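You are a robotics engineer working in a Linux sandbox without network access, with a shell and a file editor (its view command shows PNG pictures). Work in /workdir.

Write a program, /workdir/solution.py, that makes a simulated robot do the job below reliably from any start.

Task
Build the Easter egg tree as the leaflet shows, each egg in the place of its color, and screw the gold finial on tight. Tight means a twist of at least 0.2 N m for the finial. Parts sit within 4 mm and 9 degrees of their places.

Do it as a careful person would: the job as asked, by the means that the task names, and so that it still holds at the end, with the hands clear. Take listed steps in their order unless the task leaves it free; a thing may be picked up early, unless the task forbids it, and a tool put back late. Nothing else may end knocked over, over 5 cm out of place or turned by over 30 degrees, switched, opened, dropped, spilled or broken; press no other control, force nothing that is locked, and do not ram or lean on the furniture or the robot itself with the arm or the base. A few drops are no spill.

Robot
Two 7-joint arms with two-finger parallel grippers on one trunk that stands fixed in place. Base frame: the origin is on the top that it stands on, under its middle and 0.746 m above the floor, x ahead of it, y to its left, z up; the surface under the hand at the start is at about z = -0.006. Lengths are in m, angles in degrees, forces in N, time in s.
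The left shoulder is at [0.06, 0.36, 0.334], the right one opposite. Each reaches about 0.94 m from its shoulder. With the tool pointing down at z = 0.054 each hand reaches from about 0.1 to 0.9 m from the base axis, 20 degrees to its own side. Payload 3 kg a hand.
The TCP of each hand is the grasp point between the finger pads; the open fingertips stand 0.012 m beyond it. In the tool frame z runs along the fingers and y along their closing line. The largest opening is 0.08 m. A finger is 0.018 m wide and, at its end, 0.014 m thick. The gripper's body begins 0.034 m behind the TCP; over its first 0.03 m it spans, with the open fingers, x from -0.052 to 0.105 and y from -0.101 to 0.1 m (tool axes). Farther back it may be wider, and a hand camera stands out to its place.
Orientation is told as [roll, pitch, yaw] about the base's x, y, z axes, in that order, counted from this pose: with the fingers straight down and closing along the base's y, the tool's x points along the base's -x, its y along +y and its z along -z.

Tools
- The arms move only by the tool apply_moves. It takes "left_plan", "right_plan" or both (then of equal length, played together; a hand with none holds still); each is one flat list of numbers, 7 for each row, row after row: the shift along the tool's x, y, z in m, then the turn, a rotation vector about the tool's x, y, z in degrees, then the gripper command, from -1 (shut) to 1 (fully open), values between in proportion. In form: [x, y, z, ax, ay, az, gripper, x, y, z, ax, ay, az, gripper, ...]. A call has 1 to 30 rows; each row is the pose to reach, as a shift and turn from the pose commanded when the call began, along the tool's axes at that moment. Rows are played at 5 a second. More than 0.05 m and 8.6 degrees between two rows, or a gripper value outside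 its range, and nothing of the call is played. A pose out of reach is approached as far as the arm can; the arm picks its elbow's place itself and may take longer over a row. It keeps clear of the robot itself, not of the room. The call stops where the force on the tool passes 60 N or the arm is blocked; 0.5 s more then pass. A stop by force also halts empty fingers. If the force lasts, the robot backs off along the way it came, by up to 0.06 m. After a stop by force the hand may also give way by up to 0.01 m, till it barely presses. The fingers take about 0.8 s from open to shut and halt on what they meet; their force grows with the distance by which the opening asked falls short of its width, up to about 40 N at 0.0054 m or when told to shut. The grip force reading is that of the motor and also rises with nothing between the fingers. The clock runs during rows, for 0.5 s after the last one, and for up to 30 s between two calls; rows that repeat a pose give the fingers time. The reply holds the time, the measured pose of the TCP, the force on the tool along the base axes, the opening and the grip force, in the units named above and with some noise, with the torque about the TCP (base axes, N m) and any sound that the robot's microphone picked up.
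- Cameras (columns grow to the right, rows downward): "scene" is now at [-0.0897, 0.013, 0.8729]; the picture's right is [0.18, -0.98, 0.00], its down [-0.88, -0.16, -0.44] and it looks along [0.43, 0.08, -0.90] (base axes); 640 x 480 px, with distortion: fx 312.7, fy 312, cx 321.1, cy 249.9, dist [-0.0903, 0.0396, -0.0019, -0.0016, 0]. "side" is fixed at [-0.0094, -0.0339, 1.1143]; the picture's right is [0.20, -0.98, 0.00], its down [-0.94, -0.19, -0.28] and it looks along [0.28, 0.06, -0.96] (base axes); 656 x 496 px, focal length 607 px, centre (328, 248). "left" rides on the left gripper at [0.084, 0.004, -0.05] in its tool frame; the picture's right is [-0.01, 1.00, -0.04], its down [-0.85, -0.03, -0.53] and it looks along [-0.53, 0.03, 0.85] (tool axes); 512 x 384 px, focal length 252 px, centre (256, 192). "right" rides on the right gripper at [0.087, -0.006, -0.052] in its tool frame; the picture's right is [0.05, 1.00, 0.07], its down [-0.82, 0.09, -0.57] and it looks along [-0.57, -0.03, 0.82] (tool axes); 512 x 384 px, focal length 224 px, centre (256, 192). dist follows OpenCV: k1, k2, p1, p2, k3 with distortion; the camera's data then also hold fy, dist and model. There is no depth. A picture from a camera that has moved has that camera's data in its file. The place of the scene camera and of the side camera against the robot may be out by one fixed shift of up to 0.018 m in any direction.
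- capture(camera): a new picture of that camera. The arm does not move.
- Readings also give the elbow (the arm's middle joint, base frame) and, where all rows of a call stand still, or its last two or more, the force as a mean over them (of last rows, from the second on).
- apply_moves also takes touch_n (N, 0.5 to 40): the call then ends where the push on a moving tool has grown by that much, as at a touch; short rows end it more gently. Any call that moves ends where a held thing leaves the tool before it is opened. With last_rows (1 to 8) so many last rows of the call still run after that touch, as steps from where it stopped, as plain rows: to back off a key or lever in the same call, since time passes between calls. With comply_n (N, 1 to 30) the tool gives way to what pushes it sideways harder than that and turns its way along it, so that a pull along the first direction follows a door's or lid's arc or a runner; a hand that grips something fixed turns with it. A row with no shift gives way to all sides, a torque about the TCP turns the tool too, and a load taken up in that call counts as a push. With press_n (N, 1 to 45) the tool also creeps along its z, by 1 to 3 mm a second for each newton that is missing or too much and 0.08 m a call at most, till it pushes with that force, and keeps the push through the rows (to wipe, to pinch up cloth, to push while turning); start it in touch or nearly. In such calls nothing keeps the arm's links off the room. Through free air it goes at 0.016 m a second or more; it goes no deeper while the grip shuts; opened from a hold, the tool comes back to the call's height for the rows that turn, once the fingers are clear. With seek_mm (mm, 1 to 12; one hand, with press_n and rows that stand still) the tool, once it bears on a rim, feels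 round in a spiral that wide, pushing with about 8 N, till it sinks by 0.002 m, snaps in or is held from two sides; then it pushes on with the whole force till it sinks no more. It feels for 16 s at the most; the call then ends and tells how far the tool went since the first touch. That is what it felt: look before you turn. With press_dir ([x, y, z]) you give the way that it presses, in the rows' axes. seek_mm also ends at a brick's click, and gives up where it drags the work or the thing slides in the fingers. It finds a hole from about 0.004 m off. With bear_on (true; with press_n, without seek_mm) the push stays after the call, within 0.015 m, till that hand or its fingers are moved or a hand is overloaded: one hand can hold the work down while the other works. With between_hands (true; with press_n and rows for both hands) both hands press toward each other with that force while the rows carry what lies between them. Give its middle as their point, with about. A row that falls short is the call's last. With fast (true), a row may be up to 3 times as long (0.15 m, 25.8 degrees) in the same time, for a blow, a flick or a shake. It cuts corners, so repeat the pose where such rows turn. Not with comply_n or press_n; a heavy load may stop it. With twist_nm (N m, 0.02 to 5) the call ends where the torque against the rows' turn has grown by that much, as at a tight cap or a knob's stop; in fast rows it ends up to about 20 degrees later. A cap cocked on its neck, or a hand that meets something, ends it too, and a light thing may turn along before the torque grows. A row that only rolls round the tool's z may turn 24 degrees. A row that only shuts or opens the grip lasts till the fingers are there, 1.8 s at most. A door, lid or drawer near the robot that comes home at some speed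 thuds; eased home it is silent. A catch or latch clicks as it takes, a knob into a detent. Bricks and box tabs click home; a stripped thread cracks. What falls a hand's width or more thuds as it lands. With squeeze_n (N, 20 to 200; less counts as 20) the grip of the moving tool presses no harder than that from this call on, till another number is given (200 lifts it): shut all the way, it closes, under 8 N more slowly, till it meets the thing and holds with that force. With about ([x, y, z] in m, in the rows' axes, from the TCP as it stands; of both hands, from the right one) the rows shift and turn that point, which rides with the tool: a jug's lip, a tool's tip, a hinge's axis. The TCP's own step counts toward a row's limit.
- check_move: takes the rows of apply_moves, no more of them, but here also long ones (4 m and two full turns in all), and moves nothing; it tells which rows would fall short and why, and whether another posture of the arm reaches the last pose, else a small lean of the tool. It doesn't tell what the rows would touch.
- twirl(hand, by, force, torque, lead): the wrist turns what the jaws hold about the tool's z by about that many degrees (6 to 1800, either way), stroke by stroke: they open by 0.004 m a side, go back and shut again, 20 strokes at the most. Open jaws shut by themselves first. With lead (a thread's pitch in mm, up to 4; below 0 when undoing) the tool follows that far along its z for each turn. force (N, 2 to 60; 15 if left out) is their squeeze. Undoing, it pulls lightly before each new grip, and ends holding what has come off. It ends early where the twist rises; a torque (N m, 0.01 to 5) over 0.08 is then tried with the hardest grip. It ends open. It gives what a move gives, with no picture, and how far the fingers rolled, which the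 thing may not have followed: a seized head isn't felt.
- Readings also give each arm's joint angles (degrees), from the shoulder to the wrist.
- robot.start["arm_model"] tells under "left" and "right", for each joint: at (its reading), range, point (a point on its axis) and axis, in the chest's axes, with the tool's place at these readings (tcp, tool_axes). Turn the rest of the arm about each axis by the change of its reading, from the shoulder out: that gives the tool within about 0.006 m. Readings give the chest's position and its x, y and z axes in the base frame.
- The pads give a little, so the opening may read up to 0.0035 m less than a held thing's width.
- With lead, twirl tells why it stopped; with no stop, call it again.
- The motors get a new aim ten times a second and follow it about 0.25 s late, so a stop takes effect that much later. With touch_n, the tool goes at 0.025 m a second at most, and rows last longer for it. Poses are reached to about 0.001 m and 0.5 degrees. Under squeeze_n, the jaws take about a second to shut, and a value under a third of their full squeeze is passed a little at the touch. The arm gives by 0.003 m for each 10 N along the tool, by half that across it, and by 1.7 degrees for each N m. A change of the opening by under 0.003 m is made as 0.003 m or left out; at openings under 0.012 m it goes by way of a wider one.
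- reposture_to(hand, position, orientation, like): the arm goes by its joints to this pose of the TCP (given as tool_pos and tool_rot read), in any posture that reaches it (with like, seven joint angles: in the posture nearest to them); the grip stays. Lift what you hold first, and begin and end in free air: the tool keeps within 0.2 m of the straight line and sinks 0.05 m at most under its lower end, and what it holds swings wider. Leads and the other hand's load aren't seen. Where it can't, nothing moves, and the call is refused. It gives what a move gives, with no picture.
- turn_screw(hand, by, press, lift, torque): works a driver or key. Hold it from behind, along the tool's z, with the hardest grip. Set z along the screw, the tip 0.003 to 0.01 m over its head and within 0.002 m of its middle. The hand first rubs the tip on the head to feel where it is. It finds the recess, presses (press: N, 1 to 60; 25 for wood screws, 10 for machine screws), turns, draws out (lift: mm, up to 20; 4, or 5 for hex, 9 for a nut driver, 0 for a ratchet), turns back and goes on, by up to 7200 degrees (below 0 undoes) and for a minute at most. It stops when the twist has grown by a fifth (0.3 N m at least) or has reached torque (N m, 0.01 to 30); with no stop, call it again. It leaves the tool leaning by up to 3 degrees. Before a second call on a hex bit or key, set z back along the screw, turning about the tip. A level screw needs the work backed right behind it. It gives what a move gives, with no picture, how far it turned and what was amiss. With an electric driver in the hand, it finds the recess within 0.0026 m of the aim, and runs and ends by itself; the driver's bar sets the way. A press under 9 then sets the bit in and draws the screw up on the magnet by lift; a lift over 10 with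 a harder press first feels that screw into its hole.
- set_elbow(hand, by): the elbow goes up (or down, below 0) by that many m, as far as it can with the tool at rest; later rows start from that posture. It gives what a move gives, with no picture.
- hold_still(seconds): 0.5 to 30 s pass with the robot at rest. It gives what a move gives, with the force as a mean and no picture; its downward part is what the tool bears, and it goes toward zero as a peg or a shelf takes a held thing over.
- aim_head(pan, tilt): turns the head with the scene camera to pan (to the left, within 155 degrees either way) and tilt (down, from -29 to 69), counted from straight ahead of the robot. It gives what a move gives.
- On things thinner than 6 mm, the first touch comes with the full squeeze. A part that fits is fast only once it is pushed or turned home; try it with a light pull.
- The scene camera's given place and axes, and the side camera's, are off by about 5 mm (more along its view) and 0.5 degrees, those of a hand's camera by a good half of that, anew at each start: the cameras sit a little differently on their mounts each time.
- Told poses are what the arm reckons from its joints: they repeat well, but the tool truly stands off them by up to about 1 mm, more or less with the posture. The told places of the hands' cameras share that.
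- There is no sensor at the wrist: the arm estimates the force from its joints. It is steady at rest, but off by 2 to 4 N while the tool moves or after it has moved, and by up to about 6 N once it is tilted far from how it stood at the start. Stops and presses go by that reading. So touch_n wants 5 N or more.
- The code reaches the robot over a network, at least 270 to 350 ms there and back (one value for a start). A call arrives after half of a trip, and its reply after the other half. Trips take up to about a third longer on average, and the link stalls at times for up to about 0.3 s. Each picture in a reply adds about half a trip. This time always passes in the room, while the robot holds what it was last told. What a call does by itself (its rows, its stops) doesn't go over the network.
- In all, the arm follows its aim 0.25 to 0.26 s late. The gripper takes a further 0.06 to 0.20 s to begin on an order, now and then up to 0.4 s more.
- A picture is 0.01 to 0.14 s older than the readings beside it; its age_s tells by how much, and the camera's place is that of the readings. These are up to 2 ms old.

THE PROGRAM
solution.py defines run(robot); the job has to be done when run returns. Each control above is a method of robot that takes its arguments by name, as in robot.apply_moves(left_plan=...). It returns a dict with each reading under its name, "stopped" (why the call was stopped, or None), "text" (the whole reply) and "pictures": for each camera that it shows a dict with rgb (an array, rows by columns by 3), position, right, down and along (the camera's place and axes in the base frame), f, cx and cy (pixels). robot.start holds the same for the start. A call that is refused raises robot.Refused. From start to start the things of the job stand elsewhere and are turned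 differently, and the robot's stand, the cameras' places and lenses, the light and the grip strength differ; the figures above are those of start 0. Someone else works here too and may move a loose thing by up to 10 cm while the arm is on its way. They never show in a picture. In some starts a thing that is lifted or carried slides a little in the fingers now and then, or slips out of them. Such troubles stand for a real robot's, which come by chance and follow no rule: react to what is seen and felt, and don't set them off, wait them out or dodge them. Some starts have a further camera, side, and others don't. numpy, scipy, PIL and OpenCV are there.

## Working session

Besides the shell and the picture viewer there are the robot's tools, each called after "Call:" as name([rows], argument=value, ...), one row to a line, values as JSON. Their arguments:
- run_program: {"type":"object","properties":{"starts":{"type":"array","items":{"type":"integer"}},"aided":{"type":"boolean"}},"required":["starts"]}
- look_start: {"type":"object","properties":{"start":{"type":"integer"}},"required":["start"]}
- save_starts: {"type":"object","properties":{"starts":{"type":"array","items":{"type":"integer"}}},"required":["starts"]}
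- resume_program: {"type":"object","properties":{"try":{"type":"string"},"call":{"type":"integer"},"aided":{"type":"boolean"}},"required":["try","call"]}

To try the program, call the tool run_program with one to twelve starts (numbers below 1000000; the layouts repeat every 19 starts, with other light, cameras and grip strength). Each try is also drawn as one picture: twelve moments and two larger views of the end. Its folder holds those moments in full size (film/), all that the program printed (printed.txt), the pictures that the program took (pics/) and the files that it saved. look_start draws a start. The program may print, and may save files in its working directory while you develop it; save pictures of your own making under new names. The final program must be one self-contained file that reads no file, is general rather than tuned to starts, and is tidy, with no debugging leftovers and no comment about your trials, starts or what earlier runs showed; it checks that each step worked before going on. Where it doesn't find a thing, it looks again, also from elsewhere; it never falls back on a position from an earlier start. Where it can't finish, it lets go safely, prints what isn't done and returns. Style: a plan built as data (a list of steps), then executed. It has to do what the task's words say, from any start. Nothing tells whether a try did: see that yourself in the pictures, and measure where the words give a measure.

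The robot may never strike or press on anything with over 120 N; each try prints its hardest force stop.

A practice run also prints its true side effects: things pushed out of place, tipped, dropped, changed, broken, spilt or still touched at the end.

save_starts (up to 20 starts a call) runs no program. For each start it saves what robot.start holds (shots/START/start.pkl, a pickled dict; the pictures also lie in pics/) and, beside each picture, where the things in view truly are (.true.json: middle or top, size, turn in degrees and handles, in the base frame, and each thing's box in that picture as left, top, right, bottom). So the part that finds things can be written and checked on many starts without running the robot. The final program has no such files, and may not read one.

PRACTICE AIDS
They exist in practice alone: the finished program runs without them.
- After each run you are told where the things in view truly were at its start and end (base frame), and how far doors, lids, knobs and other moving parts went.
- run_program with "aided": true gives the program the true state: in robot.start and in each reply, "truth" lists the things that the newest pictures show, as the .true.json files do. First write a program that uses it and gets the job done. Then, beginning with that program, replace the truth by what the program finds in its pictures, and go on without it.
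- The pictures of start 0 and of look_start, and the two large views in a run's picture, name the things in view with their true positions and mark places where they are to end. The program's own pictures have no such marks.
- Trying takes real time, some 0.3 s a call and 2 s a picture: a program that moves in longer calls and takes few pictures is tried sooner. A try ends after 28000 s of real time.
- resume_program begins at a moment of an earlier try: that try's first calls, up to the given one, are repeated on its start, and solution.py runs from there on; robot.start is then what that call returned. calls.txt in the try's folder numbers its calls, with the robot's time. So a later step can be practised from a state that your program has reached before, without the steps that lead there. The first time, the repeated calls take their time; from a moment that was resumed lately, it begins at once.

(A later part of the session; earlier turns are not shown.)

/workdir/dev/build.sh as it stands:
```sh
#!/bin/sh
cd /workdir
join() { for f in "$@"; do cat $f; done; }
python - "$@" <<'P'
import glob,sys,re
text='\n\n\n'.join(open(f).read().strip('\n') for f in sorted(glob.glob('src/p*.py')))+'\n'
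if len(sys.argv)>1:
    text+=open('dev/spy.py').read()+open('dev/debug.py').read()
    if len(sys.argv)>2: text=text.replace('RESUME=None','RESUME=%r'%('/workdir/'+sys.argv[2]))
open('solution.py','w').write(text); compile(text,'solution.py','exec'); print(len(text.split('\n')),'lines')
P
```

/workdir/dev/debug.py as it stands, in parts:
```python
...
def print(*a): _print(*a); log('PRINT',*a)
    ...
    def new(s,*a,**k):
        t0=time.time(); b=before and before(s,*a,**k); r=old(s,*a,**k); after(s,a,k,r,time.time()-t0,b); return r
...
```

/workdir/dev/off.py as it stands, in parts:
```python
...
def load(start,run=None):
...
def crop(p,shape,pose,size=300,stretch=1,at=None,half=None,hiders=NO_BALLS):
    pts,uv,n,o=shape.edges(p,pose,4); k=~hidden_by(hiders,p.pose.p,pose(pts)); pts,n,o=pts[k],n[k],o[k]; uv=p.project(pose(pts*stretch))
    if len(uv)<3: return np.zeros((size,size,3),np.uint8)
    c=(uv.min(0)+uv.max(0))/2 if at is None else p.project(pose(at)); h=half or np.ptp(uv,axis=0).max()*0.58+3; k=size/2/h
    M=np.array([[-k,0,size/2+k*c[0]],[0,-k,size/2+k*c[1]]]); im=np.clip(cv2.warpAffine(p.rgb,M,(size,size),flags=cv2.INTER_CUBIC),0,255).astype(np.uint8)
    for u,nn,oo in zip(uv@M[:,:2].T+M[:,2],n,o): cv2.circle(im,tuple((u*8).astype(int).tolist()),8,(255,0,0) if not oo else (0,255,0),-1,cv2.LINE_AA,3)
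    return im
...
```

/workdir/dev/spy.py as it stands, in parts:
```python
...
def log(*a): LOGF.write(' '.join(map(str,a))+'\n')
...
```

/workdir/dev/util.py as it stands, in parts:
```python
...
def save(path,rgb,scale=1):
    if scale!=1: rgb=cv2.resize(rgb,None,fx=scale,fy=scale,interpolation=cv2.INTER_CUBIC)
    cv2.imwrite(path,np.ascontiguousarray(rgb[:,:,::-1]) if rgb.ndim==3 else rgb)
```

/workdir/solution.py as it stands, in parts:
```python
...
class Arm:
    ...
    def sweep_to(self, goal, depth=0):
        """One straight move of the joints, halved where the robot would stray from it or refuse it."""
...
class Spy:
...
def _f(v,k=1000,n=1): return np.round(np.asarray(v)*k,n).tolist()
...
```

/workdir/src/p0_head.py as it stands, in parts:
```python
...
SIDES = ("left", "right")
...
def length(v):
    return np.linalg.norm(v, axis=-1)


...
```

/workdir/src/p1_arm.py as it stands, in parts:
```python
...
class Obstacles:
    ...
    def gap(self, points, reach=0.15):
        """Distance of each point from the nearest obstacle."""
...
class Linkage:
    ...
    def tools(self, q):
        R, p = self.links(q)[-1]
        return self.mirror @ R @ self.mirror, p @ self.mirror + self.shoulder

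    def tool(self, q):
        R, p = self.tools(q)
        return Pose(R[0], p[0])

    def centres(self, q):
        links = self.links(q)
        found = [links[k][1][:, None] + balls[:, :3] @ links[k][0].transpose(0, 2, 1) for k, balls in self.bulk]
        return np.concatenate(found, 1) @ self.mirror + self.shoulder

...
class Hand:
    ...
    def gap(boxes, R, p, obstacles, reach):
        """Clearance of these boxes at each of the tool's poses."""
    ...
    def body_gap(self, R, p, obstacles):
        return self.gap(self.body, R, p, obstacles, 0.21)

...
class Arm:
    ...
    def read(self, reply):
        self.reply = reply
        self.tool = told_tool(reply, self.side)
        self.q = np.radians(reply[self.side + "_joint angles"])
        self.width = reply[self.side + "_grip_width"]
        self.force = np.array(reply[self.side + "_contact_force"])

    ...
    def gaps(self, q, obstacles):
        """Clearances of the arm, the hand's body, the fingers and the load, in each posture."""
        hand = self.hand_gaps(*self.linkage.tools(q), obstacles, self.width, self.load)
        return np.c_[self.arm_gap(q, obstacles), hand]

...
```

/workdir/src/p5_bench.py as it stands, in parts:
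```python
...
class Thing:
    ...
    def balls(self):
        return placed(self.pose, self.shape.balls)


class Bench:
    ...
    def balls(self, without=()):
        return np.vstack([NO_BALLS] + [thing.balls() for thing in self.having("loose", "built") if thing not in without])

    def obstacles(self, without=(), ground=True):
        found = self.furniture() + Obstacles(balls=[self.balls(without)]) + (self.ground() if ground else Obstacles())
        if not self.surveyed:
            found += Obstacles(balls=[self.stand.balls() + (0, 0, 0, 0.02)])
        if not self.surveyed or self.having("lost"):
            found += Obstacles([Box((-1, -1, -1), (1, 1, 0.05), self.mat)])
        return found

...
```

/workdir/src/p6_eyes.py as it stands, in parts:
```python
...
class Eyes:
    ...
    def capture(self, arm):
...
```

```bash
cd /workdir && cat > dev/lg.sh <<'E'
#!/bin/sh
# usage: lg.sh run from_call to_call  (all lines between)
awk -v a=$2 -v b=$3 '/^[0-9]+ /{n=$1} n>=a && n<=b' runs/$1*/log.txt | sed 's/, /,/g' | cut -c1-${4:-200}
E
cat > dev/sum.sh <<'E'
#!/bin/sh
for d in runs/$1*; do echo $d; awk '/^[0-9]+ /{n=$1} /PRINT|==== (done|FAIL)|REFUSED|heard|Error/{print n": "$0}' $d/log.txt | sed 's/, /,/g; s/==== //' | cut -c1-${2:-170}; done
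E
chmod +x dev/*.sh; dev/sum.sh 021 | head -50; grep -n "STEP screw" runs/021_start0/log.txt
```

```text
runs/021_start0
80: done clear the ground round the stand 44s 
106: done thread on the longest branch 45s ERR [0.6,0.2,-0.2] tilt 0/0 yaw -88.1/92.0
126: 126 240.6 apply r [0.4003,0.0812,0.1815] [0.0,1.5,-118.6] F [-0.5,-1.0,1.8] w 0.0444  ['heard: thud']
128: done thread a bead on the longest branch 38s ERR [-0.6,-0.8,-0.1] tilt 0/0
150: done thread on the long branch 40s ERR [-0.5,0.5,-0.7] tilt 0/0 yaw 1.7/2.0
158: PRINT To thread a bead on the long branch: the bead is not where it was.
189: done thread a bead on the long branch 59s ERR [0.6,0.3,-0.6] tilt 0/0
212: done thread on the short branch 37s ERR [0.6,-0.0,-0.5] tilt 0/0 yaw -88.0/92.0
220: PRINT To thread a bead on the short branch: the bead is not where it was.
236: PRINT To thread a bead on the short branch: the bead is not where it was.
264: done thread a bead on the short branch 82s ERR [1.0,-0.4,-0.6] tilt 0/0
288: done thread on the shortest branch 38s ERR [-0.2,0.1,-0.5] tilt 0/0 yaw 2.4/-178.0
314: done thread a bead on the shortest branch 55s ERR [0.6,-0.2,-0.7] tilt 0/0
328: PRINT To screw the finial on tight: the finial cannot be put down as it sits in the hand.
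329: REFUSED reposture_to it found no way there; nothing moved {'hand': 'right','position': [0.165,-0.067,0.073],'orientation': [-0.168,-13.696,-89.183],'like': [-19.34,3
329: REFUSED reposture_to it found no way there; nothing moved {'hand': 'right','position': [0.232,-0.115,0.071],'orientation': [33.202,10.94,-123.921],'like': [6.03,4.62
329: REFUSED reposture_to it found no way there; nothing moved {'hand': 'right','position': [0.257,-0.108,0.113],'orientation': [29.833,36.084,-136.168],'like': [18.715,-
330: REFUSED reposture_to it found no way there; nothing moved {'hand': 'right','position': [0.257,-0.108,0.113],'orientation': [29.833,36.084,-136.168],'like': [18.715,-
330: PRINT To screw the finial on tight: the right arm would not go: it found no way there; nothing moved.
330: REFUSED reposture_to it found no way there; nothing moved {'hand': 'right','position': [0.165,-0.067,0.073],'orientation': [-0.168,-13.696,-89.183],'like': [-19.34,3
330: REFUSED reposture_to it found no way there; nothing moved {'hand': 'right','position': [0.224,-0.114,0.063],'orientation': [31.54,5.001,-121.189],'like': [3.33,8.277
330: REFUSED reposture_to it found no way there; nothing moved {'hand': 'right','position': [0.251,-0.112,0.095],'orientation': [33.154,26.596,-131.157],'like': [14.665,-
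330: REFUSED reposture_to it found no way there; nothing moved {'hand': 'right','position': [0.259,-0.107,0.116],'orientation': [28.724,37.611,-137.603],'like': [20.333,-
330: PRINT To screw the finial on tight: the right arm would not go: it found no way there; nothing moved.
330: REFUSED reposture_to it found no way there; nothing moved {'hand': 'right','position': [0.165,-0.067,0.073],'orientation': [-0.168,-13.696,-89.183],'like': [-19.34,3
330: REFUSED reposture_to it found no way there; nothing moved {'hand': 'right','position': [0.224,-0.114,0.063],'orientation': [31.54,5.001,-121.189],'like': [3.33,8.277
330: REFUSED reposture_to it found no way there; nothing moved {'hand': 'right','position': [0.251,-0.112,0.095],'orientation': [33.154,26.596,-131.157],'like': [14.665,-
330: REFUSED reposture_to it found no way there; nothing moved {'hand': 'right','position': [0.259,-0.107,0.116],'orientation': [28.724,37.611,-137.603],'like': [20.333,-
330: PRINT To screw the finial on tight: the right arm would not go: it found no way there; nothing moved.
330: REFUSED reposture_to it found no way there; nothing moved {'hand': 'right','position': [0.165,-0.067,0.073],'orientation': [-0.168,-13.696,-89.183],'like': [-19.34,3
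330: REFUSED reposture_to it found no way there; nothing moved {'hand': 'right','position': [0.224,-0.114,0.063],'orientation': [31.54,5.001,-121.189],'like': [3.33,8.277
330: REFUSED reposture_to it found no way there; nothing moved {'hand': 'right','position': [0.251,-0.112,0.095],'orientation': [33.154,26.596,-131.157],'like': [14.665,-
330: REFUSED reposture_to it found no way there; nothing moved {'hand': 'right','position': [0.259,-0.107,0.116],'orientation': [28.724,37.611,-137.603],'like': [20.333,-
330: PRINT To screw the finial on tight: the right arm would not go: it found no way there; nothing moved.
330: REFUSED reposture_to it found no way there; nothing moved {'hand': 'right','position': [0.165,-0.067,0.073],'orientation': [-0.168,-13.696,-89.183],'like': [-19.34,3
330: REFUSED reposture_to it found no way there; nothing moved {'hand': 'right','position': [0.224,-0.114,0.063],'orientation': [31.54,5.001,-121.189],'like': [3.33,8.277
330: REFUSED reposture_to it found no way there; nothing moved {'hand': 'right','position': [0.251,-0.112,0.095],'orientation': [33.154,26.596,-131.157],'like': [14.665,-
330: REFUSED reposture_to it found no way there; nothing moved {'hand': 'right','position': [0.259,-0.107,0.116],'orientation': [28.724,37.611,-137.603],'like': [20.333,-
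330: PRINT To screw the finial on tight: the right arm would not go: it found no way there; nothing moved.
330: FAILED screw the finial on tight 82s 
330: REFUSED reposture_to it found no way there; nothing moved {'hand': 'right','position': [0.165,-0.067,0.073],'orientation': [-0.168,-13.696,-89.183],'like': [-19.34,3
331: REFUSED reposture_to it found no way there; nothing moved {'hand': 'right','position': [0.165,-0.067,0.073],'orientation': [-0.168,-13.696,-89.183],'like': [-19.34,3
345: 345 690.0 repos r [0.3584,-0.2098,0.2538] [31.7,16.3,138.3] F [0.5,0.3,-3.1] w 0.0437 [5,-16,32,145,-13,77,-94] ['heard: thud']
352: PRINT Not done: screw the finial on tight; set the blue egg on the longest branch; set the pink egg on the longest branch; set the green egg on the long branch; set 
353: PRINT wall 628 robot 501 calls 353
496:==== STEP screw the finial on tight call 314
```

```bash
cd /workdir && dev/lg.sh 021 314 353 190 | awk '!/REFUSED/ || c++<3' | grep -v "PRINT To screw the finial on tight: the right"; sed -n '328,345p' runs/021_start0/calls.txt | cut -c1-160
```

```text
314 capture left #82
    fit bead sup 0.69 n 85 d [-1.3,-0.1,2.8] 1.5
  sits bead True
==== done thread a bead on the shortest branch 55s ERR [0.6,-0.2,-0.7] tilt 0/0
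==== STEP screw the finial on tight call 314
  to_take finial  None 0.4s
  to_take finial ghost (1.28,'left',[162.7,-7.1,17.0],'tilt 0') 0.4s
  to_take finial  None 3.8s
  to_take finial ghost (1.48,'left',[164.9,-82.1,17.0],'tilt 0') 0.6s
  to_take finial  None 5.7s
  to_take finial ghost (1.76,'right',[160.4,67.8,17.0],'tilt 0') 0.6s
  to_take finial  None 7.8s
  to_take finial ghost (3.18,'right',[90.4,-99.4,17.0],'tilt 0') 0.9s
  to_take finial  None 4.8s
  to_take finial ghost (1.07,'left',[244.9,-244.8,25.0],'tilt 0') 0.1s
  to_take finial  None 6.6s
  to_take finial ghost (1.1,'left',[239.9,-79.8,25.0],'tilt 0') 0.1s
  to_take finial  (5.48,'right',[226.7,-56.0,18.8],'tilt -10') 8.2s
315 626.6 apply r [0.4371,-0.3198,0.3346] [0.1,0.1,6.0] F [0.4,1.0,-1.3] w 0.0433  
316 629.0 repos l [0.4359,0.4127,0.3346] [0.0,0.0,7.9] F [-2.5,0.4,-2.3] w 0.0444 [-8,-30,0,148,0,62,0] 
317 634.2 repos r [0.2316,-0.0482,0.0875] [0.0,-10.0,-122.3] F [1.4,-0.6,-0.2] w 0.0433 [47,4,14,157,-1,29,-176] 
318 capture right #83
    fit pink egg sup 0.79 n 101 d [-1.0,1.0,0.2] 0.6
    fit yellow egg sup 0.93 n 87 d [-0.5,0.7,0.9] 0.3
    fit finial sup 0.80 n 72 d [-0.6,0.4,-0.3] 0.6
319 638.0 apply r [0.2263,-0.0552,0.0323] [0.0,-10.0,-122.4] F [-0.4,-0.2,0.6] w 0.0433  
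320 639.4 apply r [0.2265,-0.0559,0.0184] [0.0,-10.0,-122.5] F [-0.5,-0.6,-0.3] w 0.0433  
321 capture right #84
    fit yellow egg sup 0.90 n 219 d [-0.9,0.3,0.5] 2.0
    fit finial sup 0.72 n 100 d [0.3,1.2,-0.4] 9.4
322 641.0 apply r [0.2261,-0.054,0.0185] [0.0,-10.0,-122.4] F [-1.1,-0.9,-0.5] w 0.0433  
323 642.1 apply r [0.2262,-0.054,0.0186] [0.0,-10.0,-122.4] F [-0.9,-0.9,-0.5] w 0.0433  
324 643.8 apply r [0.2261,-0.054,0.0181] [0.0,-10.0,-122.4] F [-0.4,-0.9,-0.7] w 0.0289  
325 645.8 apply r [0.2316,-0.0474,0.0869] [0.0,-10.0,-122.5] F [1.3,0.1,-1.4] w 0.0289  
326 650.9 repos r [0.2597,-0.0906,0.1685] [-0.2,55.0,-165.2] F [-1.3,1.7,-1.9] w 0.0289 [31,-23,36,172,-108,30,-24] 
327 653.2 repos r [0.2002,-0.0907,0.0692] [-0.3,55.0,-165.2] F [-0.9,1.8,-2.1] w 0.0289 [74,8,9,168,-109,55,-5] 
328 capture right #85
    in hand True sup 0.39 d [-0.8,-0.3,-1.4] [0.3,-10.2,0.7]  0.2s
PRINT To screw the finial on tight: the finial cannot be put down as it sits in the hand.
329 656.4 repos r [0.2609,-0.0906,0.1692] [-0.1,54.9,-165.3] F [-2.9,1.3,-4.0] w 0.0289 [31,-23,35,172,-108,30,-25] 
REFUSED reposture_to it found no way there; nothing moved {'hand': 'right','position': [0.165,-0.067,0.073],'orientation': [-0.168,-13.696,-89.183],'like': [-19.34,32.253,78.556,158.366,-58.
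REFUSED reposture_to it found no way there; nothing moved {'hand': 'right','position': [0.232,-0.115,0.071],'orientation': [33.202,10.94,-123.921],'like': [6.03,4.627,56.978,165.333,-83.155,
REFUSED reposture_to it found no way there; nothing moved {'hand': 'right','position': [0.257,-0.108,0.113],'orientation': [29.833,36.084,-136.168],'like': [18.715,-9.187,46.189,168.816,-95.
330 658.9 repos r [0.2624,-0.0994,0.1403] [19.1,47.4,-147.5] F [-0.7,1.1,-2.4] w 0.0289 [26,-16,40,170,-102,32,-42] 
==== FAILED screw the finial on tight 82s 
331 668.3 repos r [0.2244,-0.1144,0.0629] [31.3,5.2,-121.1] F [0.8,2.1,-1.8] w 0.0289 [5,8,58,164,-80,39,-99] 
332 670.4 repos r [0.1919,-0.0989,0.0528] [19.0,-10.6,-108.0] F [0.1,1.2,-1.7] w 0.0289 [-6,19,67,161,-69,42,-128] 
333 672.1 repos r [0.1652,-0.067,0.0734] [-0.4,-13.7,-89.2] F [-0.2,-1.5,-0.8] w 0.0289 [-20,32,79,158,-58,47,-157] 
334 capture right #86
    in hand True sup 0.65 d [1.8,-0.2,0.7] [0.0,10.8,0.2]  0.0s
335 674.1 repos r [0.1653,-0.0597,0.0707] [-0.5,-24.5,-89.0] F [0.2,-1.0,-1.3] w 0.0289 [-8,35,73,151,-51,59,-159] 
336 capture right #87
    in hand True sup 0.67 d [1.4,-0.1,-0.9] [-0.0,1.6,-0.3]  0.0s
  seat [165.4,-82.1,10.7] goal [164.9,-82.1,10.4]
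337 676.5 apply r [0.1657,-0.0822,0.0244] [-0.2,-26.1,-89.1] F [-1.0,0.4,-0.2] w 0.0289  
338 677.5 apply r [0.1657,-0.0822,0.0245] [-0.3,-26.1,-89.1] F [-0.9,0.4,0.0] w 0.0289  
339 680.2 apply r [0.1649,-0.0818,0.0111] [-0.3,-26.1,-89.1] F [-0.2,0.1,1.0] w 0.0289  ["stopped in row 8 (right hand): the force on the tool changed by as much as was asked; the commanded 
340 681.7 apply r [0.165,-0.0823,0.0113] [-0.2,-26.1,-89.6] F [-0.1,-0.5,6.1] w 0.0289  ["stopped in row 2 (right hand): the force on the tool changed by as much as was asked; the commanded 
341 683.0 apply r [0.1649,-0.0823,0.0112] [-0.3,-26.1,-89.6] F [0.0,0.3,-0.1] w 0.0437  
342 684.8 apply r [0.1646,-0.0575,0.066] [-0.3,-26.0,-89.6] F [0.5,-1.4,-1.9] w 0.0437  
343 capture right #88
344 687.4 repos r [0.1654,-0.0576,0.1157] [-0.3,-26.0,-89.6] F [1.7,1.3,-1.0] w 0.0437 [-17,36,86,150,-46,68,-161] 
345 690.0 repos r [0.3584,-0.2098,0.2538] [31.7,16.3,138.3] F [0.5,0.3,-3.1] w 0.0437 [5,-16,32,145,-13,77,-94] ['heard: thud']
346 693.2 repos r [0.4377,-0.3203,0.3346] [-0.2,0.0,6.1] F [-1.3,0.4,-1.5] w 0.0437 [6,-30,0,148,0,62,0] 
347 696.2 repos l [0.1894,-0.1177,0.1916] [0.0,17.3,-39.8] F [-3.4,-0.1,0.0] w 0.0444 [53,10,19,126,7,59,28] 
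348 capture left #89
349 699.8 repos l [0.4356,0.4131,0.3343] [-0.3,-0.1,7.8] F [-2.0,1.2,0.5] w 0.0444 [-7,-30,-1,148,0,62,0] 
350 702.1 repos r [0.1846,-0.0435,0.1764] [0.1,20.8,40.1] F [0.6,-1.0,0.0] w 0.0437 [49,-10,16,153,13,56,15] 
351 capture right #90
  find_lost True 0.5s [('finial','loose',[156.4,-90.5,11.0],'')]
352 705.6 repos r [0.437,-0.3208,0.3349] [0.3,-0.1,6.1] F [-0.9,0.7,-0.7] w 0.0437 [6,-30,0,148,0,62,0] 
PRINT Not done: screw the finial on tight; set the blue egg on the longest branch; set the pink egg on the longest branch; set the green egg on the long branch; set the yellow egg on the lon
353 capture scene #91
FINAL thread on the longest branch built ERR [0.6,-0.2,-0.2] tilt 0/0 yaw -88.1/92.0
FINAL thread a bead on the longest branch built ERR [0.6,-0.2,-0.2] tilt 0/0
FINAL thread on the long branch built ERR [0.6,-0.2,-0.3] tilt 0/0 yaw 1.7/2.0
FINAL thread a bead on the long branch built ERR [0.6,-0.2,-0.4] tilt 0/0
FINAL thread on the short branch built ERR [-0.4,-0.2,-0.5] tilt 0/0 yaw -88.0/92.0
FINAL thread a bead on the short branch built ERR [0.6,-0.2,-0.6] tilt 0/0
FINAL thread on the shortest branch built ERR [-0.4,-0.2,-0.7] tilt 0/0 yaw 2.4/-178.0
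FINAL thread a bead on the shortest branch built ERR [0.6,-0.2,-0.7] tilt 0/0
PRINT wall 628 robot 501 calls 353
328 653.5 s capture
329 656.4 s reposture_to
330 658.9 s reposture_to
331 668.3 s reposture_to
332 670.4 s reposture_to
333 672.1 s reposture_to
334 672.5 s capture
335 674.1 s reposture_to
336 674.5 s capture
337 676.5 s apply_moves
338 677.5 s apply_moves
339 680.2 s apply_moves
340 681.7 s apply_moves
341 683.0 s apply_moves
342 684.8 s apply_moves
343 685.2 s capture
344 687.4 s reposture_to
345 690.0 s reposture_to
```

```bash
cd /workdir && dev/lg.sh 021 150 168 170; echo; dev/lg.sh 021 212 245 170 | grep -v repos
```

```text
150 capture left #45
    fit long branch sup 0.67 n 213 d [0.2,-0.3,0.7] 0.2
  sits long branch True
==== done thread on the long branch 40s ERR [-0.5,0.5,-0.7] tilt 0/0 yaw 1.7/2.0
==== STEP thread a bead on the long branch call 150
  to_take bead  (2.35,'right',[218.0,258.3,18.4],'tilt -10') 1.7s
  to_take bead  (2.79,'left',[144.3,-45.0,10.9],'tilt 0') 0.8s
  to_take bead  (2.18,'right',[170.4,168.9,10.6],'tilt -10') 0.4s
151 293.6 apply r [0.4376,-0.3199,0.334] [-0.1,-0.1,6.0] F [-0.3,-0.2,-0.4] w 0.0444  
152 298.2 repos l [0.4357,0.4122,0.3345] [0.0,-0.2,7.8] F [-1.7,0.1,2.5] w 0.0322 [-9,-30,1,148,1,62,-1] 
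153 301.5 repos r [0.2652,0.0719,0.1878] [6.8,0.9,149.1] F [0.2,-1.2,0.3] w 0.0444 [38,4,27,136,-3,47,-82] 
154 303.3 repos r [0.1793,0.1718,0.0784] [0.1,-9.8,-165.0] F [0.2,-1.9,0.8] w 0.0444 [40,31,34,124,-15,36,-111] 
155 capture right #46
    fit bead sup 0.65 n 126 d [0.4,0.4,0.9] 0.9
    fit bead sup 0.60 n 82 d [0.4,1.4,0.2] 0.0
156 306.9 apply r [0.171,0.1703,0.0244] [-0.1,-9.8,-165.0] F [-0.6,-1.6,1.1] w 0.0444  
157 308.4 apply r [0.1698,0.1709,0.0104] [-0.1,-9.9,-165.0] F [-0.6,-1.5,1.4] w 0.0444  
158 capture right #47
    fit bead sup 0.37 n 101 d [-0.7,-0.5,-0.6] 0.0
PRINT To thread a bead on the long branch: the bead is not where it was.
159 311.0 apply r [0.1797,0.1728,0.0793] [-0.1,-9.8,-165.0] F [-0.1,-1.6,-1.4] w 0.0444  
160 313.1 repos r [0.2659,0.0731,0.1884] [6.2,0.7,149.0] F [0.5,-0.6,-0.1] w 0.0444 [36,4,28,136,-3,47,-82] 
161 316.1 repos r [0.437,-0.3203,0.3344] [0.3,0.0,6.0] F [0.3,-0.4,0.3] w 0.0444 [5,-30,0,148,1,62,-1] 
162 318.6 repos l [0.2323,0.1045,0.1747] [0.1,32.1,-39.9] F [-0.7,-1.9,0.2] w 0.0322 [43,-6,10,150,8,68,7] 
163 capture left #48
164 322.6 repos l [0.1376,0.1216,0.3279] [-0.1,2.3,40.2] F [-0.7,-0.6,1.6] w 0.0322 [53,-62,16,166,16,75,96] 
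165 capture left #49
  find_lost True 0.5s [('bead','loose',[170.0,169.1,7.5],'ERR [0.0,-0.9,-0.5] tilt 0/0')]
  to_take bead  (2.35,'right',[218.0,258.3,18.4],'tilt -10') 1.6s
  to_take bead  (2.9,'left',[144.3,-45.0,10.9],'tilt 0') 0.9s
  to_take bead  (2.65,'right',[170.0,169.1,9.5],'tilt -10') 0.6s
166 327.9 apply r [0.4372,-0.3198,0.3342] [0.2,0.0,6.2] F [0.4,-0.3,0.3] w 0.0444  
167 331.2 repos l [0.4358,0.4132,0.3346] [-0.2,-0.2,8.0] F [-3.8,-0.5,1.0] w 0.0322 [-8,-30,-1,148,0,62,0] 
168 334.0 repos r [0.369,0.1237,0.2396] [5.7,5.8,130.9] F [-0.4,-0.6,-0.6] w 0.0444 [16,20,46,112,-20,63,-59] 

212 capture right #59
    fit short branch sup 0.66 n 140 d [-0.3,0.5,0.2] 0.3
  sits short branch True
==== done thread on the short branch 37s ERR [0.6,-0.0,-0.5] tilt 0/0 yaw -88.0/92.0
==== STEP thread a bead on the short branch call 212
  to_take bead  (2.81,'left',[144.3,-45.0,10.9],'tilt 0') 2.3s
  to_take bead  (2.29,'right',[170.0,169.1,9.5],'tilt -10') 0.5s
213 405.6 apply r [0.4017,0.0046,0.1927] [0.6,-19.6,91.4] F [-0.6,0.4,-1.6] w 0.0451  
217 capture right #60
    fit bead sup 0.58 n 82 d [0.4,0.7,0.9] 0.0
218 414.5 apply r [0.1703,0.1707,0.024] [-0.1,-9.8,165.1] F [-0.4,0.3,0.1] w 0.0451  
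219 416.0 apply r [0.1703,0.17,0.0096] [-0.1,-9.9,165.1] F [-0.2,-0.4,0.6] w 0.0451  
220 capture right #61
    fit bead sup 0.36 n 96 d [-0.4,0.3,-0.4] 0.0
PRINT To thread a bead on the short branch: the bead is not where it was.
221 418.4 apply r [0.1793,0.1675,0.0787] [-0.1,-9.8,165.1] F [-1.1,-1.3,-1.3] w 0.0451  
225 capture left #62
227 capture left #63
  find_lost True 0.5s [('bead','loose',[170.2,168.8,8.0],'ERR [0.2,-1.2,0.0] tilt 0/0')]
  to_take bead  (2.9,'left',[144.3,-45.0,10.9],'tilt 0') 2.6s
  to_take bead  (2.17,'right',[170.2,168.8,10.0],'tilt -10') 0.3s
228 435.0 apply r [0.4371,-0.3198,0.3338] [0.2,0.0,6.0] F [-0.7,0.0,-0.9] w 0.0451  
233 capture right #64
    fit bead sup 0.57 n 82 d [0.1,0.9,0.7] 0.0
234 448.9 apply r [0.1703,0.1698,0.0244] [0.2,-10.1,-165.1] F [-0.2,-1.0,1.1] w 0.0451  
235 450.3 apply r [0.1704,0.1701,0.0107] [0.2,-10.1,-165.1] F [0.5,-1.0,0.8] w 0.0451  
236 capture right #65
    fit bead sup 0.34 n 98 d [-0.0,0.3,-0.5] 0.0
PRINT To thread a bead on the short branch: the bead is not where it was.
237 452.7 apply r [0.1801,0.1714,0.0783] [0.2,-10.1,-165.1] F [-0.1,0.8,-0.1] w 0.0451  
242 capture left #66
244 capture left #67
  find_lost True 0.5s [('bead','loose',[169.9,169.0,7.1],'ERR [-0.1,-1.0,-0.9] tilt 0/0')]
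  to_take bead  (2.9,'left',[144.3,-45.0,10.9],'tilt 0') 2.4s
  to_take bead  (2.88,'right',[169.9,169.0,12.6],'tilt -10') 0.6s
245 472.0 apply r [0.4374,-0.3203,0.334] [-0.1,0.2,6.1] F [0.5,0.1,0.6] w 0.0451  
```

```bash
cd /workdir && cat dev/mont.py; ls runs/021_start0/ runs/021_start0/film; ls runs/021_start0/pics | tail -12; cat dev/off.py | head -30
```

```text
import sys
from PIL import Image, ImageDraw
def mont(files,out,cols=2,scale=1.5,rot=False):
    ims=[Image.open(f).convert('RGB') for f in files]
    w=int(max(i.width for i in ims)*scale); h=int(max(i.height for i in ims)*scale)
    W=Image.new('RGB',(w*cols,h*((len(ims)+cols-1)//cols)))
    for k,(i,f) in enumerate(zip(ims,files)):
        if rot: i=i.rotate(180)
        i=i.resize((int(i.width*scale),int(i.height*scale)),Image.LANCZOS)
        ImageDraw.Draw(i).text((3,3),f.split('/')[-1],fill=(255,0,0))
        W.paste(i,(w*(k%cols),h*(k//cols)))
    W.save(out)
if __name__=='__main__':
    mont(sys.argv[5:],sys.argv[1],int(sys.argv[2]),float(sys.argv[3]),int(sys.argv[4]))
runs/021_start0/:
calls.txt
film
film.png
log.txt
pics
printed.txt
shots.pkl
solution.py
state_106.pkl
state_128.pkl
state_150.pkl
state_189.pkl
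state_212.pkl
state_264.pkl
state_288.pkl
state_314.pkl
state_58.pkl
state_80.pkl

runs/021_start0/film:
00_0s.png
01_17s.png
02_56s.png
03_81s.png
04_122s.png
05_178s.png
06_224s.png
07_319s.png
08_397s.png
09_491s.png
10_696s.png
11_706s.png
402_right.json
402_right.png
404_right.json
404_right.png
411_right.json
411_right.png
417_left.json
417_left.png
420_right.json
420_right.png
422_scene.json
422_scene.png
import pickle,time,glob,sys
for f in sorted(glob.glob('/workdir/src/p*.py')): exec(compile(open(f).read(),f,'exec'))
from dev.util import save
np.set_printoptions(suppress=True,linewidth=200,precision=3)
class Rb: pass
RUNS={0:17,1:18,2:18,3:19,4:19,5:19,6:19,7:19,8:19}
def load(start,run=None):
    D=pickle.load(open(f'/workdir/runs/{run or RUNS[start]:03d}_start{start}/shots.pkl','rb')); rb=Rb(); rb.start=D['start']
    arms=[Arm(rb,s) for s in SIDES]; arms[0].other,arms[1].other=arms[::-1]; E=Eyes(rb,arms)
    def shot(s):
        rb.capture=lambda camera:{'pictures':{camera:s['data']}}
        if s['cam']=='scene': return E.find_mat()
        a=arms[SIDES.index(s['cam'])]; a.width=s['width']; p=E.capture(a); p.tag=s['tag']; p.truth=s['truth']; return p
    shot(D['shots'][0])
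    return E,D,shot
def show6(fix): return {k:np.r_[v[:3]*1000,np.degrees(v[3:])].round(2).tolist() for k,v in fix.items()}
def whites(P,sheet):
    out={}
    g=lattice(sheet,(-0.19,0.02),(0.19,0.28),0.006)
    for s in SIDES:
        c=np.vstack([p.sample(p.project(g))[p.sees(p.project(g))] for p in P if p.name==s]); c=c[(c.max(1)<245)&(c.min(1)>60)]
        out[s]=255*np.median(c/c.mean(1,keepdims=True),axis=0)
    return out
def ready(start,run=None):
    E,D,shot=load(start,run); P=[shot(s) for s in D['shots'] if s['cam']!='scene']; B=E.bench
    fix,d,pl=calibrate([p for p in P if p.tag!='close'],B.sheet,B.SHEET); B.sheet=pl; W=whites(P,pl)
    for a in E.arms: a.mount=a.told_mount.nudged(fix[a.side])
    P=[shot(s) for s in D['shots'] if s['cam']!='scene']
    for p in P: p.white=W[p.name]
    return E,D,P
```

```bash
cd /workdir && ls runs/021_start0/pics/*.png | tail -9; python -m dev.mont view/a.png 3 0.9 0 $(ls runs/021_start0/pics/*.png | tail -7 | head -6)
cat > dev/st.py <<'E'
"""load a saved Builder state offline"""
import pickle,time,glob,sys,os
for f in sorted(glob.glob('/workdir/src/p*.py')): exec(compile(open(f).read(),f,'exec'))
np.set_printoptions(suppress=True,linewidth=200,precision=3)
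def load_state(path):
    class U(pickle.Unpickler):
        def persistent_load(s,n): return eval(n,globals())
    return U(open('/workdir/runs/'+path,'rb')).load()
def shots(run): return pickle.load(open('/workdir/runs/%s/shots.pkl'%run,'rb'))['shots']
class Rb: pass
def shot(B,s):
    rb=Rb(); B.eyes.robot=rb; rb.capture=lambda camera:{'pictures':{camera:s['data']}}
    a=B.arms[SIDES.index(s['cam'])]; a.width=s['width']; p=B.eyes.capture(a); p.truth=s['truth']; p.tool=a.tool; return p
E
python - <<'E'
from dev.st import *
B=load_state('021_start0/state_314.pkl'); a=B.arms[1]
print(np.degrees([a.linkage.low,a.linkage.high]))
O=B.bench.obstacles()
for name,q in dict(ok1=[31,-23,36,172,-108,30,-24],ok2=[74,8,9,168,-109,55,-5],ok3=[26,-16,40,170,-102,32,-42],ref=[20.3,-9.2,45,168.8,-96,33,-57],ref2=[14.7,-2,50,167,-90,35,-72],ok4=[5,8,58,164,-80,39,-99],ok5=[-6,19,67,161,-69,42,-128],ok6=[-20,32,79,158,-58,47,-157],ok7=[-17,36,86,150,-46,68,-161]).items():
    q=np.radians([q]); c=a.linkage.centres(q); r=a.linkage.radii
    own=Obstacles(balls=[a.linkage.column]).gap(c)[0]-r
    T=a.linkage.tool(q)
    print(name,(own[-7:]*1000).round(),'gaps',(a.gaps(q,O)[0]*1000).round(),'hand-col',(a.hand.body_gap(T.R[None],T.p[None],Obstacles(balls=[a.linkage.column]))*1000).round(), 'low',((c[0,:,2]-r).min()*1000).round())
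E
```

```text
runs/021_start0/pics/363_right.png
runs/021_start0/pics/366_right.png
runs/021_start0/pics/373_right.png
runs/021_start0/pics/402_right.png
runs/021_start0/pics/404_right.png
runs/021_start0/pics/411_right.png
runs/021_start0/pics/417_left.png
runs/021_start0/pics/420_right.png
runs/021_start0/pics/422_scene.png
[[-164.  -99. -164.    6. -164.  -33. -209.]
 [ 164.   99.  164.  174.  164.  179.  119.]]
ok1 [109.  75.  43. 110. 121. 134. 150.] gaps [  57.  125.  153. 1000.] hand-col [1000.] low 201.0
ok2 [120.  83.  46. 117. 119. 125. 135.] gaps [  42.   45.   28. 1000.] hand-col [1000.] low 98.0
ok3 [120.  85.  49. 129. 137. 147. 159.] gaps [  46.  104.   93. 1000.] hand-col [1000.] low 183.0
ref [127.  89.  52. 144. 147. 153. 162.] gaps [  39.   72.   60. 1000.] hand-col [1000.] low 163.0
ref2 [135.  97.  58. 161. 162. 164. 168.] gaps [  32.   60.   37. 1000.] hand-col [1000.] low 147.0
ok4 [150. 112.  74. 192. 188. 186. 185.] gaps [  31.   43.   20. 1000.] hand-col [1000.] low 133.0
ok5 [166. 131.  98. 225. 218. 212. 206.] gaps [  45.   44.   28. 1000.] hand-col [1000.] low 133.0
ok6 [186. 156. 129. 259. 250. 242. 235.] gaps [  53.   30.   33. 1000.] hand-col [1000.] low 160.0
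ok7 [232. 207. 186. 314. 298. 283. 268.] gaps [  46.   21.   74. 1000.] hand-col [1000.] low 192.0
```

View /workdir/view/a.png

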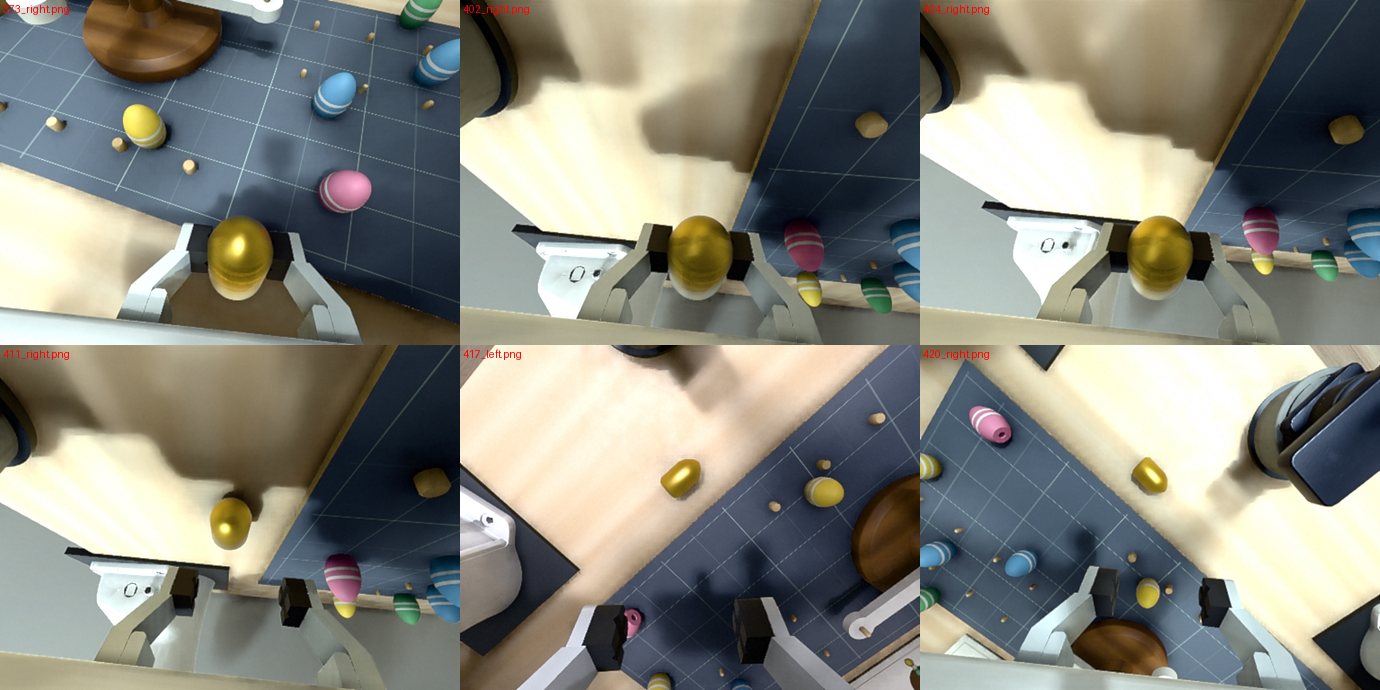

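```bash
cd /workdir; python - <<'E'
from dev.st import *
B=load_state('021_start0/state_314.pkl'); a=B.arms[1]
O=B.bench.obstacles()
link=np.concatenate([[l]*len(b) for l,b in a.linkage.bulk]); print(link)
for name,q in dict(ok1=[31,-23,36,172,-108,30,-24],ok2=[74,8,9,168,-109,55,-5],ok3=[26,-16,40,170,-102,32,-42],ref=[20.3,-9.2,45,168.8,-96,33,-57],ref2=[14.7,-2,50,167,-90,35,-72],ok4=[5,8,58,164,-80,39,-99],ok5=[-6,19,67,161,-69,42,-128],ok6=[-20,32,79,158,-58,47,-157],ok7=[-17,36,86,150,-46,68,-161],x=[53,-62,16,166,16,75,96]).items():
    q=np.radians([q]); c=a.linkage.centres(q)[0]; r=a.linkage.radii
    d=length(c[:,None]-c)-r[:,None]-r
    print(name,[(i,j,round(d[link==i][:,link==j].min()*1000)) for i in (0,1) for j in (3,4)])
egg=[t for t in B.bench.things if t.name=='pink egg'][0]; print(egg.pose.p)
Q=np.radians(np.linspace([-17,36,86,150,-46,68,-161],[5,-16,32,145,-13,77,-94],12)); a.width=0.0437
print((a.gaps(Q,Obstacles(balls=[egg.balls()]))*1000).round().T); print(a.linkage.tools(Q)[1].T)
E
grep REFUSED runs/021_start0/log.txt | head -5 | cut -c50-
```

```text
[0 0 0 0 0 1 1 1 1 1 1 2 2 2 2 2 2 2 2 2 3 3 3 3 3 3 3 3 3 3 4 4 4 4]
ok1 [(0, 3, 14), (0, 4, 58), (1, 3, 20), (1, 4, 131)]
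ok2 [(0, 3, 45), (0, 4, 131), (1, 3, 38), (1, 4, 172)]
ok3 [(0, 3, 10), (0, 4, 75), (1, 3, 25), (1, 4, 150)]
ref [(0, 3, 2), (0, 4, 87), (1, 3, 28), (1, 4, 164)]
ref2 [(0, 3, -2), (0, 4, 104), (1, 3, 36), (1, 4, 181)]
ok4 [(0, 3, 0), (0, 4, 132), (1, 3, 51), (1, 4, 210)]
ok5 [(0, 3, 12), (0, 4, 160), (1, 3, 71), (1, 4, 239)]
ok6 [(0, 3, 34), (0, 4, 185), (1, 3, 93), (1, 4, 266)]
ok7 [(0, 3, 90), (0, 4, 211), (1, 3, 119), (1, 4, 293)]
x [(0, 3, 137), (0, 4, 164), (1, 3, 118), (1, 4, 200)]
[ 0.272 -0.154  0.019]
[[  46.   53.   63.   76.   92.  109.  127.  142.  152.  161.  168.  167.]
 [  21.   44.   67.   99.   92.   87.   88.   95.  114.  146.  186. 1000.]
 [1000. 1000.   68.   58.   54.   47.   57.   80. 1000. 1000. 1000. 1000.]
 [1000. 1000. 1000. 1000. 1000. 1000. 1000. 1000. 1000. 1000. 1000. 1000.]]
[[ 0.166  0.186  0.208  0.23   0.252  0.273  0.292  0.31   0.326  0.339  0.35   0.359]
 [-0.056 -0.078 -0.098 -0.118 -0.135 -0.151 -0.165 -0.177 -0.187 -0.196 -0.203 -0.208]
 [ 0.117  0.107  0.104  0.105  0.111  0.122  0.137  0.156  0.177  0.201  0.227  0.255]]
ng moved {'hand': 'right', 'position': [0.165, -0.067, 0.073], 'orientation': [-0.168, -13.696, -89.183], 'like': [-19.34, 32.253, 78.556, 158.366, -58.211, 46.624, -157.25]}
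ng moved {'hand': 'right', 'position': [0.232, -0.115, 0.071], 'orientation': [33.202, 10.94, -123.921], 'like': [6.03, 4.627, 56.978, 165.333, -83.155, 38.412, -91.125]}
ng moved {'hand': 'right', 'position': [0.257, -0.108, 0.113], 'orientation': [29.833, 36.084, -136.168], 'like': [18.715, -9.187, 46.189, 168.816, -95.628, 34.306, -58.062]}
ng moved {'hand': 'right', 'position': [0.257, -0.108, 0.113], 'orientation': [29.833, 36.084, -136.168], 'like': [18.715, -9.187, 46.189, 168.816, -95.628, 34.306, -58.062]}
ng moved {'hand': 'right', 'position': [0.165, -0.067, 0.073], 'orientation': [-0.168, -13.696, -89.183], 'like': [-19.34, 32.253, 78.556, 158.366, -58.211, 46.624, -157.25]}
```

```bash
cd /workdir && cat > dev/exp7.py <<'E'

def run(robot):
    B=load_state('/workdir/runs/021_start0/state_314.pkl'); robot=SPY[0]=Spy(robot)
    a=B.arms[1]; a.robot=robot; a.read(robot.start)
    goal=np.radians([5,-16,32,145,-13,77,-94])
    for q in np.linspace(a.q,goal,PARTS+1)[1:]:
        a.sweep_to(q); robot.capture(camera='scene')
        print(_f(a.tool.p),'thud' in a.reply['text'],[(u['centre'],u['tilt']) for u in robot.truth if 'pink' in u['name']])
E
dev/build.sh debug; (echo "PARTS=8"; cat dev/exp7.py) >> solution.py
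```

```text
2205 lines
```

Call:
resume_program(try="021_start0", call=344, aided=true)

```text
start 0: the program ran to its end; ended at 689 s after 16 calls; force stops 0; side effects: et finial was dropped, not set down; picture: runs/022_start0/film.png
truly, at the start (base frame, m): longest branch middle [0.361, 0.333, 0.024], turned 86.0 degrees; spacer bead middle [0.472, -0.049, 0.016], turned -168.0 degrees; pink peg egg middle [0.499, 0.13, 0.024], turned 79.0 degrees; blue peg egg middle [0.437, -0.224, 0.024], turned -119.0 degrees; long branch middle [0.488, 0.333, 0.024], turned 80.0 degrees; spacer bead middle [0.218, 0.259, 0.016], turned -115.0 degrees; yellow peg egg middle [0.269, 0.018, 0.024], turned 102.0 degrees; green peg egg middle [0.446, -0.298, 0.024], turned 145.0 degrees; short branch middle [0.275, 0.324, 0.024], turned 80.0 degrees; spacer bead middle [0.17, 0.17, 0.008], turned 75.0 degrees; blue peg egg middle [0.36, -0.131, 0.024], turned -44.0 degrees; pink peg egg middle [0.572, -0.314, 0.009], turned 101.0 degrees; shortest branch middle [0.421, 0.334, 0.024], turned 102.0 degrees; spacer bead middle [0.144, -0.044, 0.008], turned 6.0 degrees; green peg egg middle [0.522, -0.203, 0.024], turned -56.0 degrees; yellow peg egg middle [0.348, -0.3, 0.024], turned -141.0 degrees
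truly, at the end (base frame, m): longest branch middle [0.399, 0.08, 0.06], turned 92.0 degrees; spacer bead middle [0.399, 0.08, 0.074], turned 63.0 degrees; pink peg egg middle [0.26, -0.242, 0.017], turned 0.0 degrees; blue peg egg middle [0.437, -0.224, 0.024], turned -119.0 degrees; long branch middle [0.399, 0.08, 0.098], turned 2.0 degrees; spacer bead middle [0.399, 0.08, 0.112], turned 145.0 degrees; yellow peg egg middle [0.269, 0.018, 0.024], turned 102.0 degrees; green peg egg middle [0.446, -0.298, 0.024], turned 145.0 degrees; short branch middle [0.4, 0.08, 0.136], turned 92.0 degrees; spacer bead middle [0.399, 0.08, 0.15], turned 17.0 degrees; blue peg egg middle [0.36, -0.131, 0.024], turned -44.0 degrees; pink peg egg middle [0.572, -0.314, 0.009], turned 101.0 degrees; shortest branch middle [0.4, 0.08, 0.174], turned -178.0 degrees; spacer bead middle [0.399, 0.08, 0.188], turned 173.0 degrees; green peg egg middle [0.522, -0.203, 0.024], turned -56.0 degrees; yellow peg egg middle [0.348, -0.3, 0.024], turned -141.0 degrees
[195.2, -86.1, 104.8] False [([0.26, -0.242, 0.017], 100), ([0.572, -0.314, 0.009], 100)]
[225.2, -113.3, 103.6] False [([0.26, -0.242, 0.017], 100), ([0.572, -0.314, 0.009], 100)]
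[255.5, -137.9, 112.0] False [([0.26, -0.242, 0.017], 100), ([0.572, -0.314, 0.009], 100)]
[283.5, -158.7, 129.0] False [([0.26, -0.242, 0.017], 100), ([0.572, -0.314, 0.009], 100)]
[308.2, -176.0, 152.4] False [([0.26, -0.242, 0.017], 100), ([0.572, -0.314, 0.009], 100)]
[329.3, -189.5, 182.9] False [([0.26, -0.242, 0.017], 100), ([0.572, -0.314, 0.009], 100)]
[346.6, -200.3, 217.1] False [([0.26, -0.242, 0.017], 100), ([0.572, -0.314, 0.009], 100)]
[358.7, -208.6, 255.2] False [([0.26, -0.242, 0.017], 100), ([0.572, -0.314, 0.009], 100)]
```

View /workdir/runs/022_start0/film.png

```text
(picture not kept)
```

```bash
cd /workdir && ls runs/022_start0/film; python - <<'E'
from PIL import Image
import glob
fs=sorted(glob.glob('runs/022_start0/film/*'))[7:10]
W=Image.new('RGB',(1500,500))
for k,f in enumerate(fs): W.paste(Image.open(f).crop((310,190,530,410)).resize((500,500),Image.LANCZOS),(500*k,0))
W.save('view/a.png')
E
sed -n '326,347p' runs/022_start0/calls.txt | tr '\n' ';'; head -3 runs/022_start0/log.txt
```

```text
00_0s.png
01_37s.png
02_74s.png
03_116s.png
04_168s.png
05_236s.png
06_336s.png
07_466s.png
08_660s.png
09_680s.png
10_685s.png
11_689s.png
326 650.9 s reposture_to;327 653.2 s reposture_to;328 653.5 s capture;329 656.4 s reposture_to;330 657.8 s reposture_to;331 658.2 s reposture_to;332 658.5 s reposture_to;333 658.9 s reposture_to;334 659.2 s capture;335 659.8 s reposture_to;336 660.1 s capture;337 662.1 s apply_moves;338 663.2 s apply_moves;339 665.7 s apply_moves;340 666.9 s apply_moves;341 668.2 s apply_moves;342 670.0 s apply_moves;343 670.4 s capture;344 674.9 s reposture_to;345 676.2 s reposture_to;346 676.6 s capture;347 678.0 s reposture_to;1 676.2 repos r [0.1952, -0.0861, 0.1048] [9.3, -31.5, -108.0] F [-1.1, 0.9, -1.7] w 0.0437 [-15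, 30, 79, 149, -42, 69, -152] 
2 capture scene #0
PRINT [195.2, -86.1, 104.8] False [([0.26, -0.242, 0.017], 100), ([0.572, -0.314, 0.009], 100)]
```

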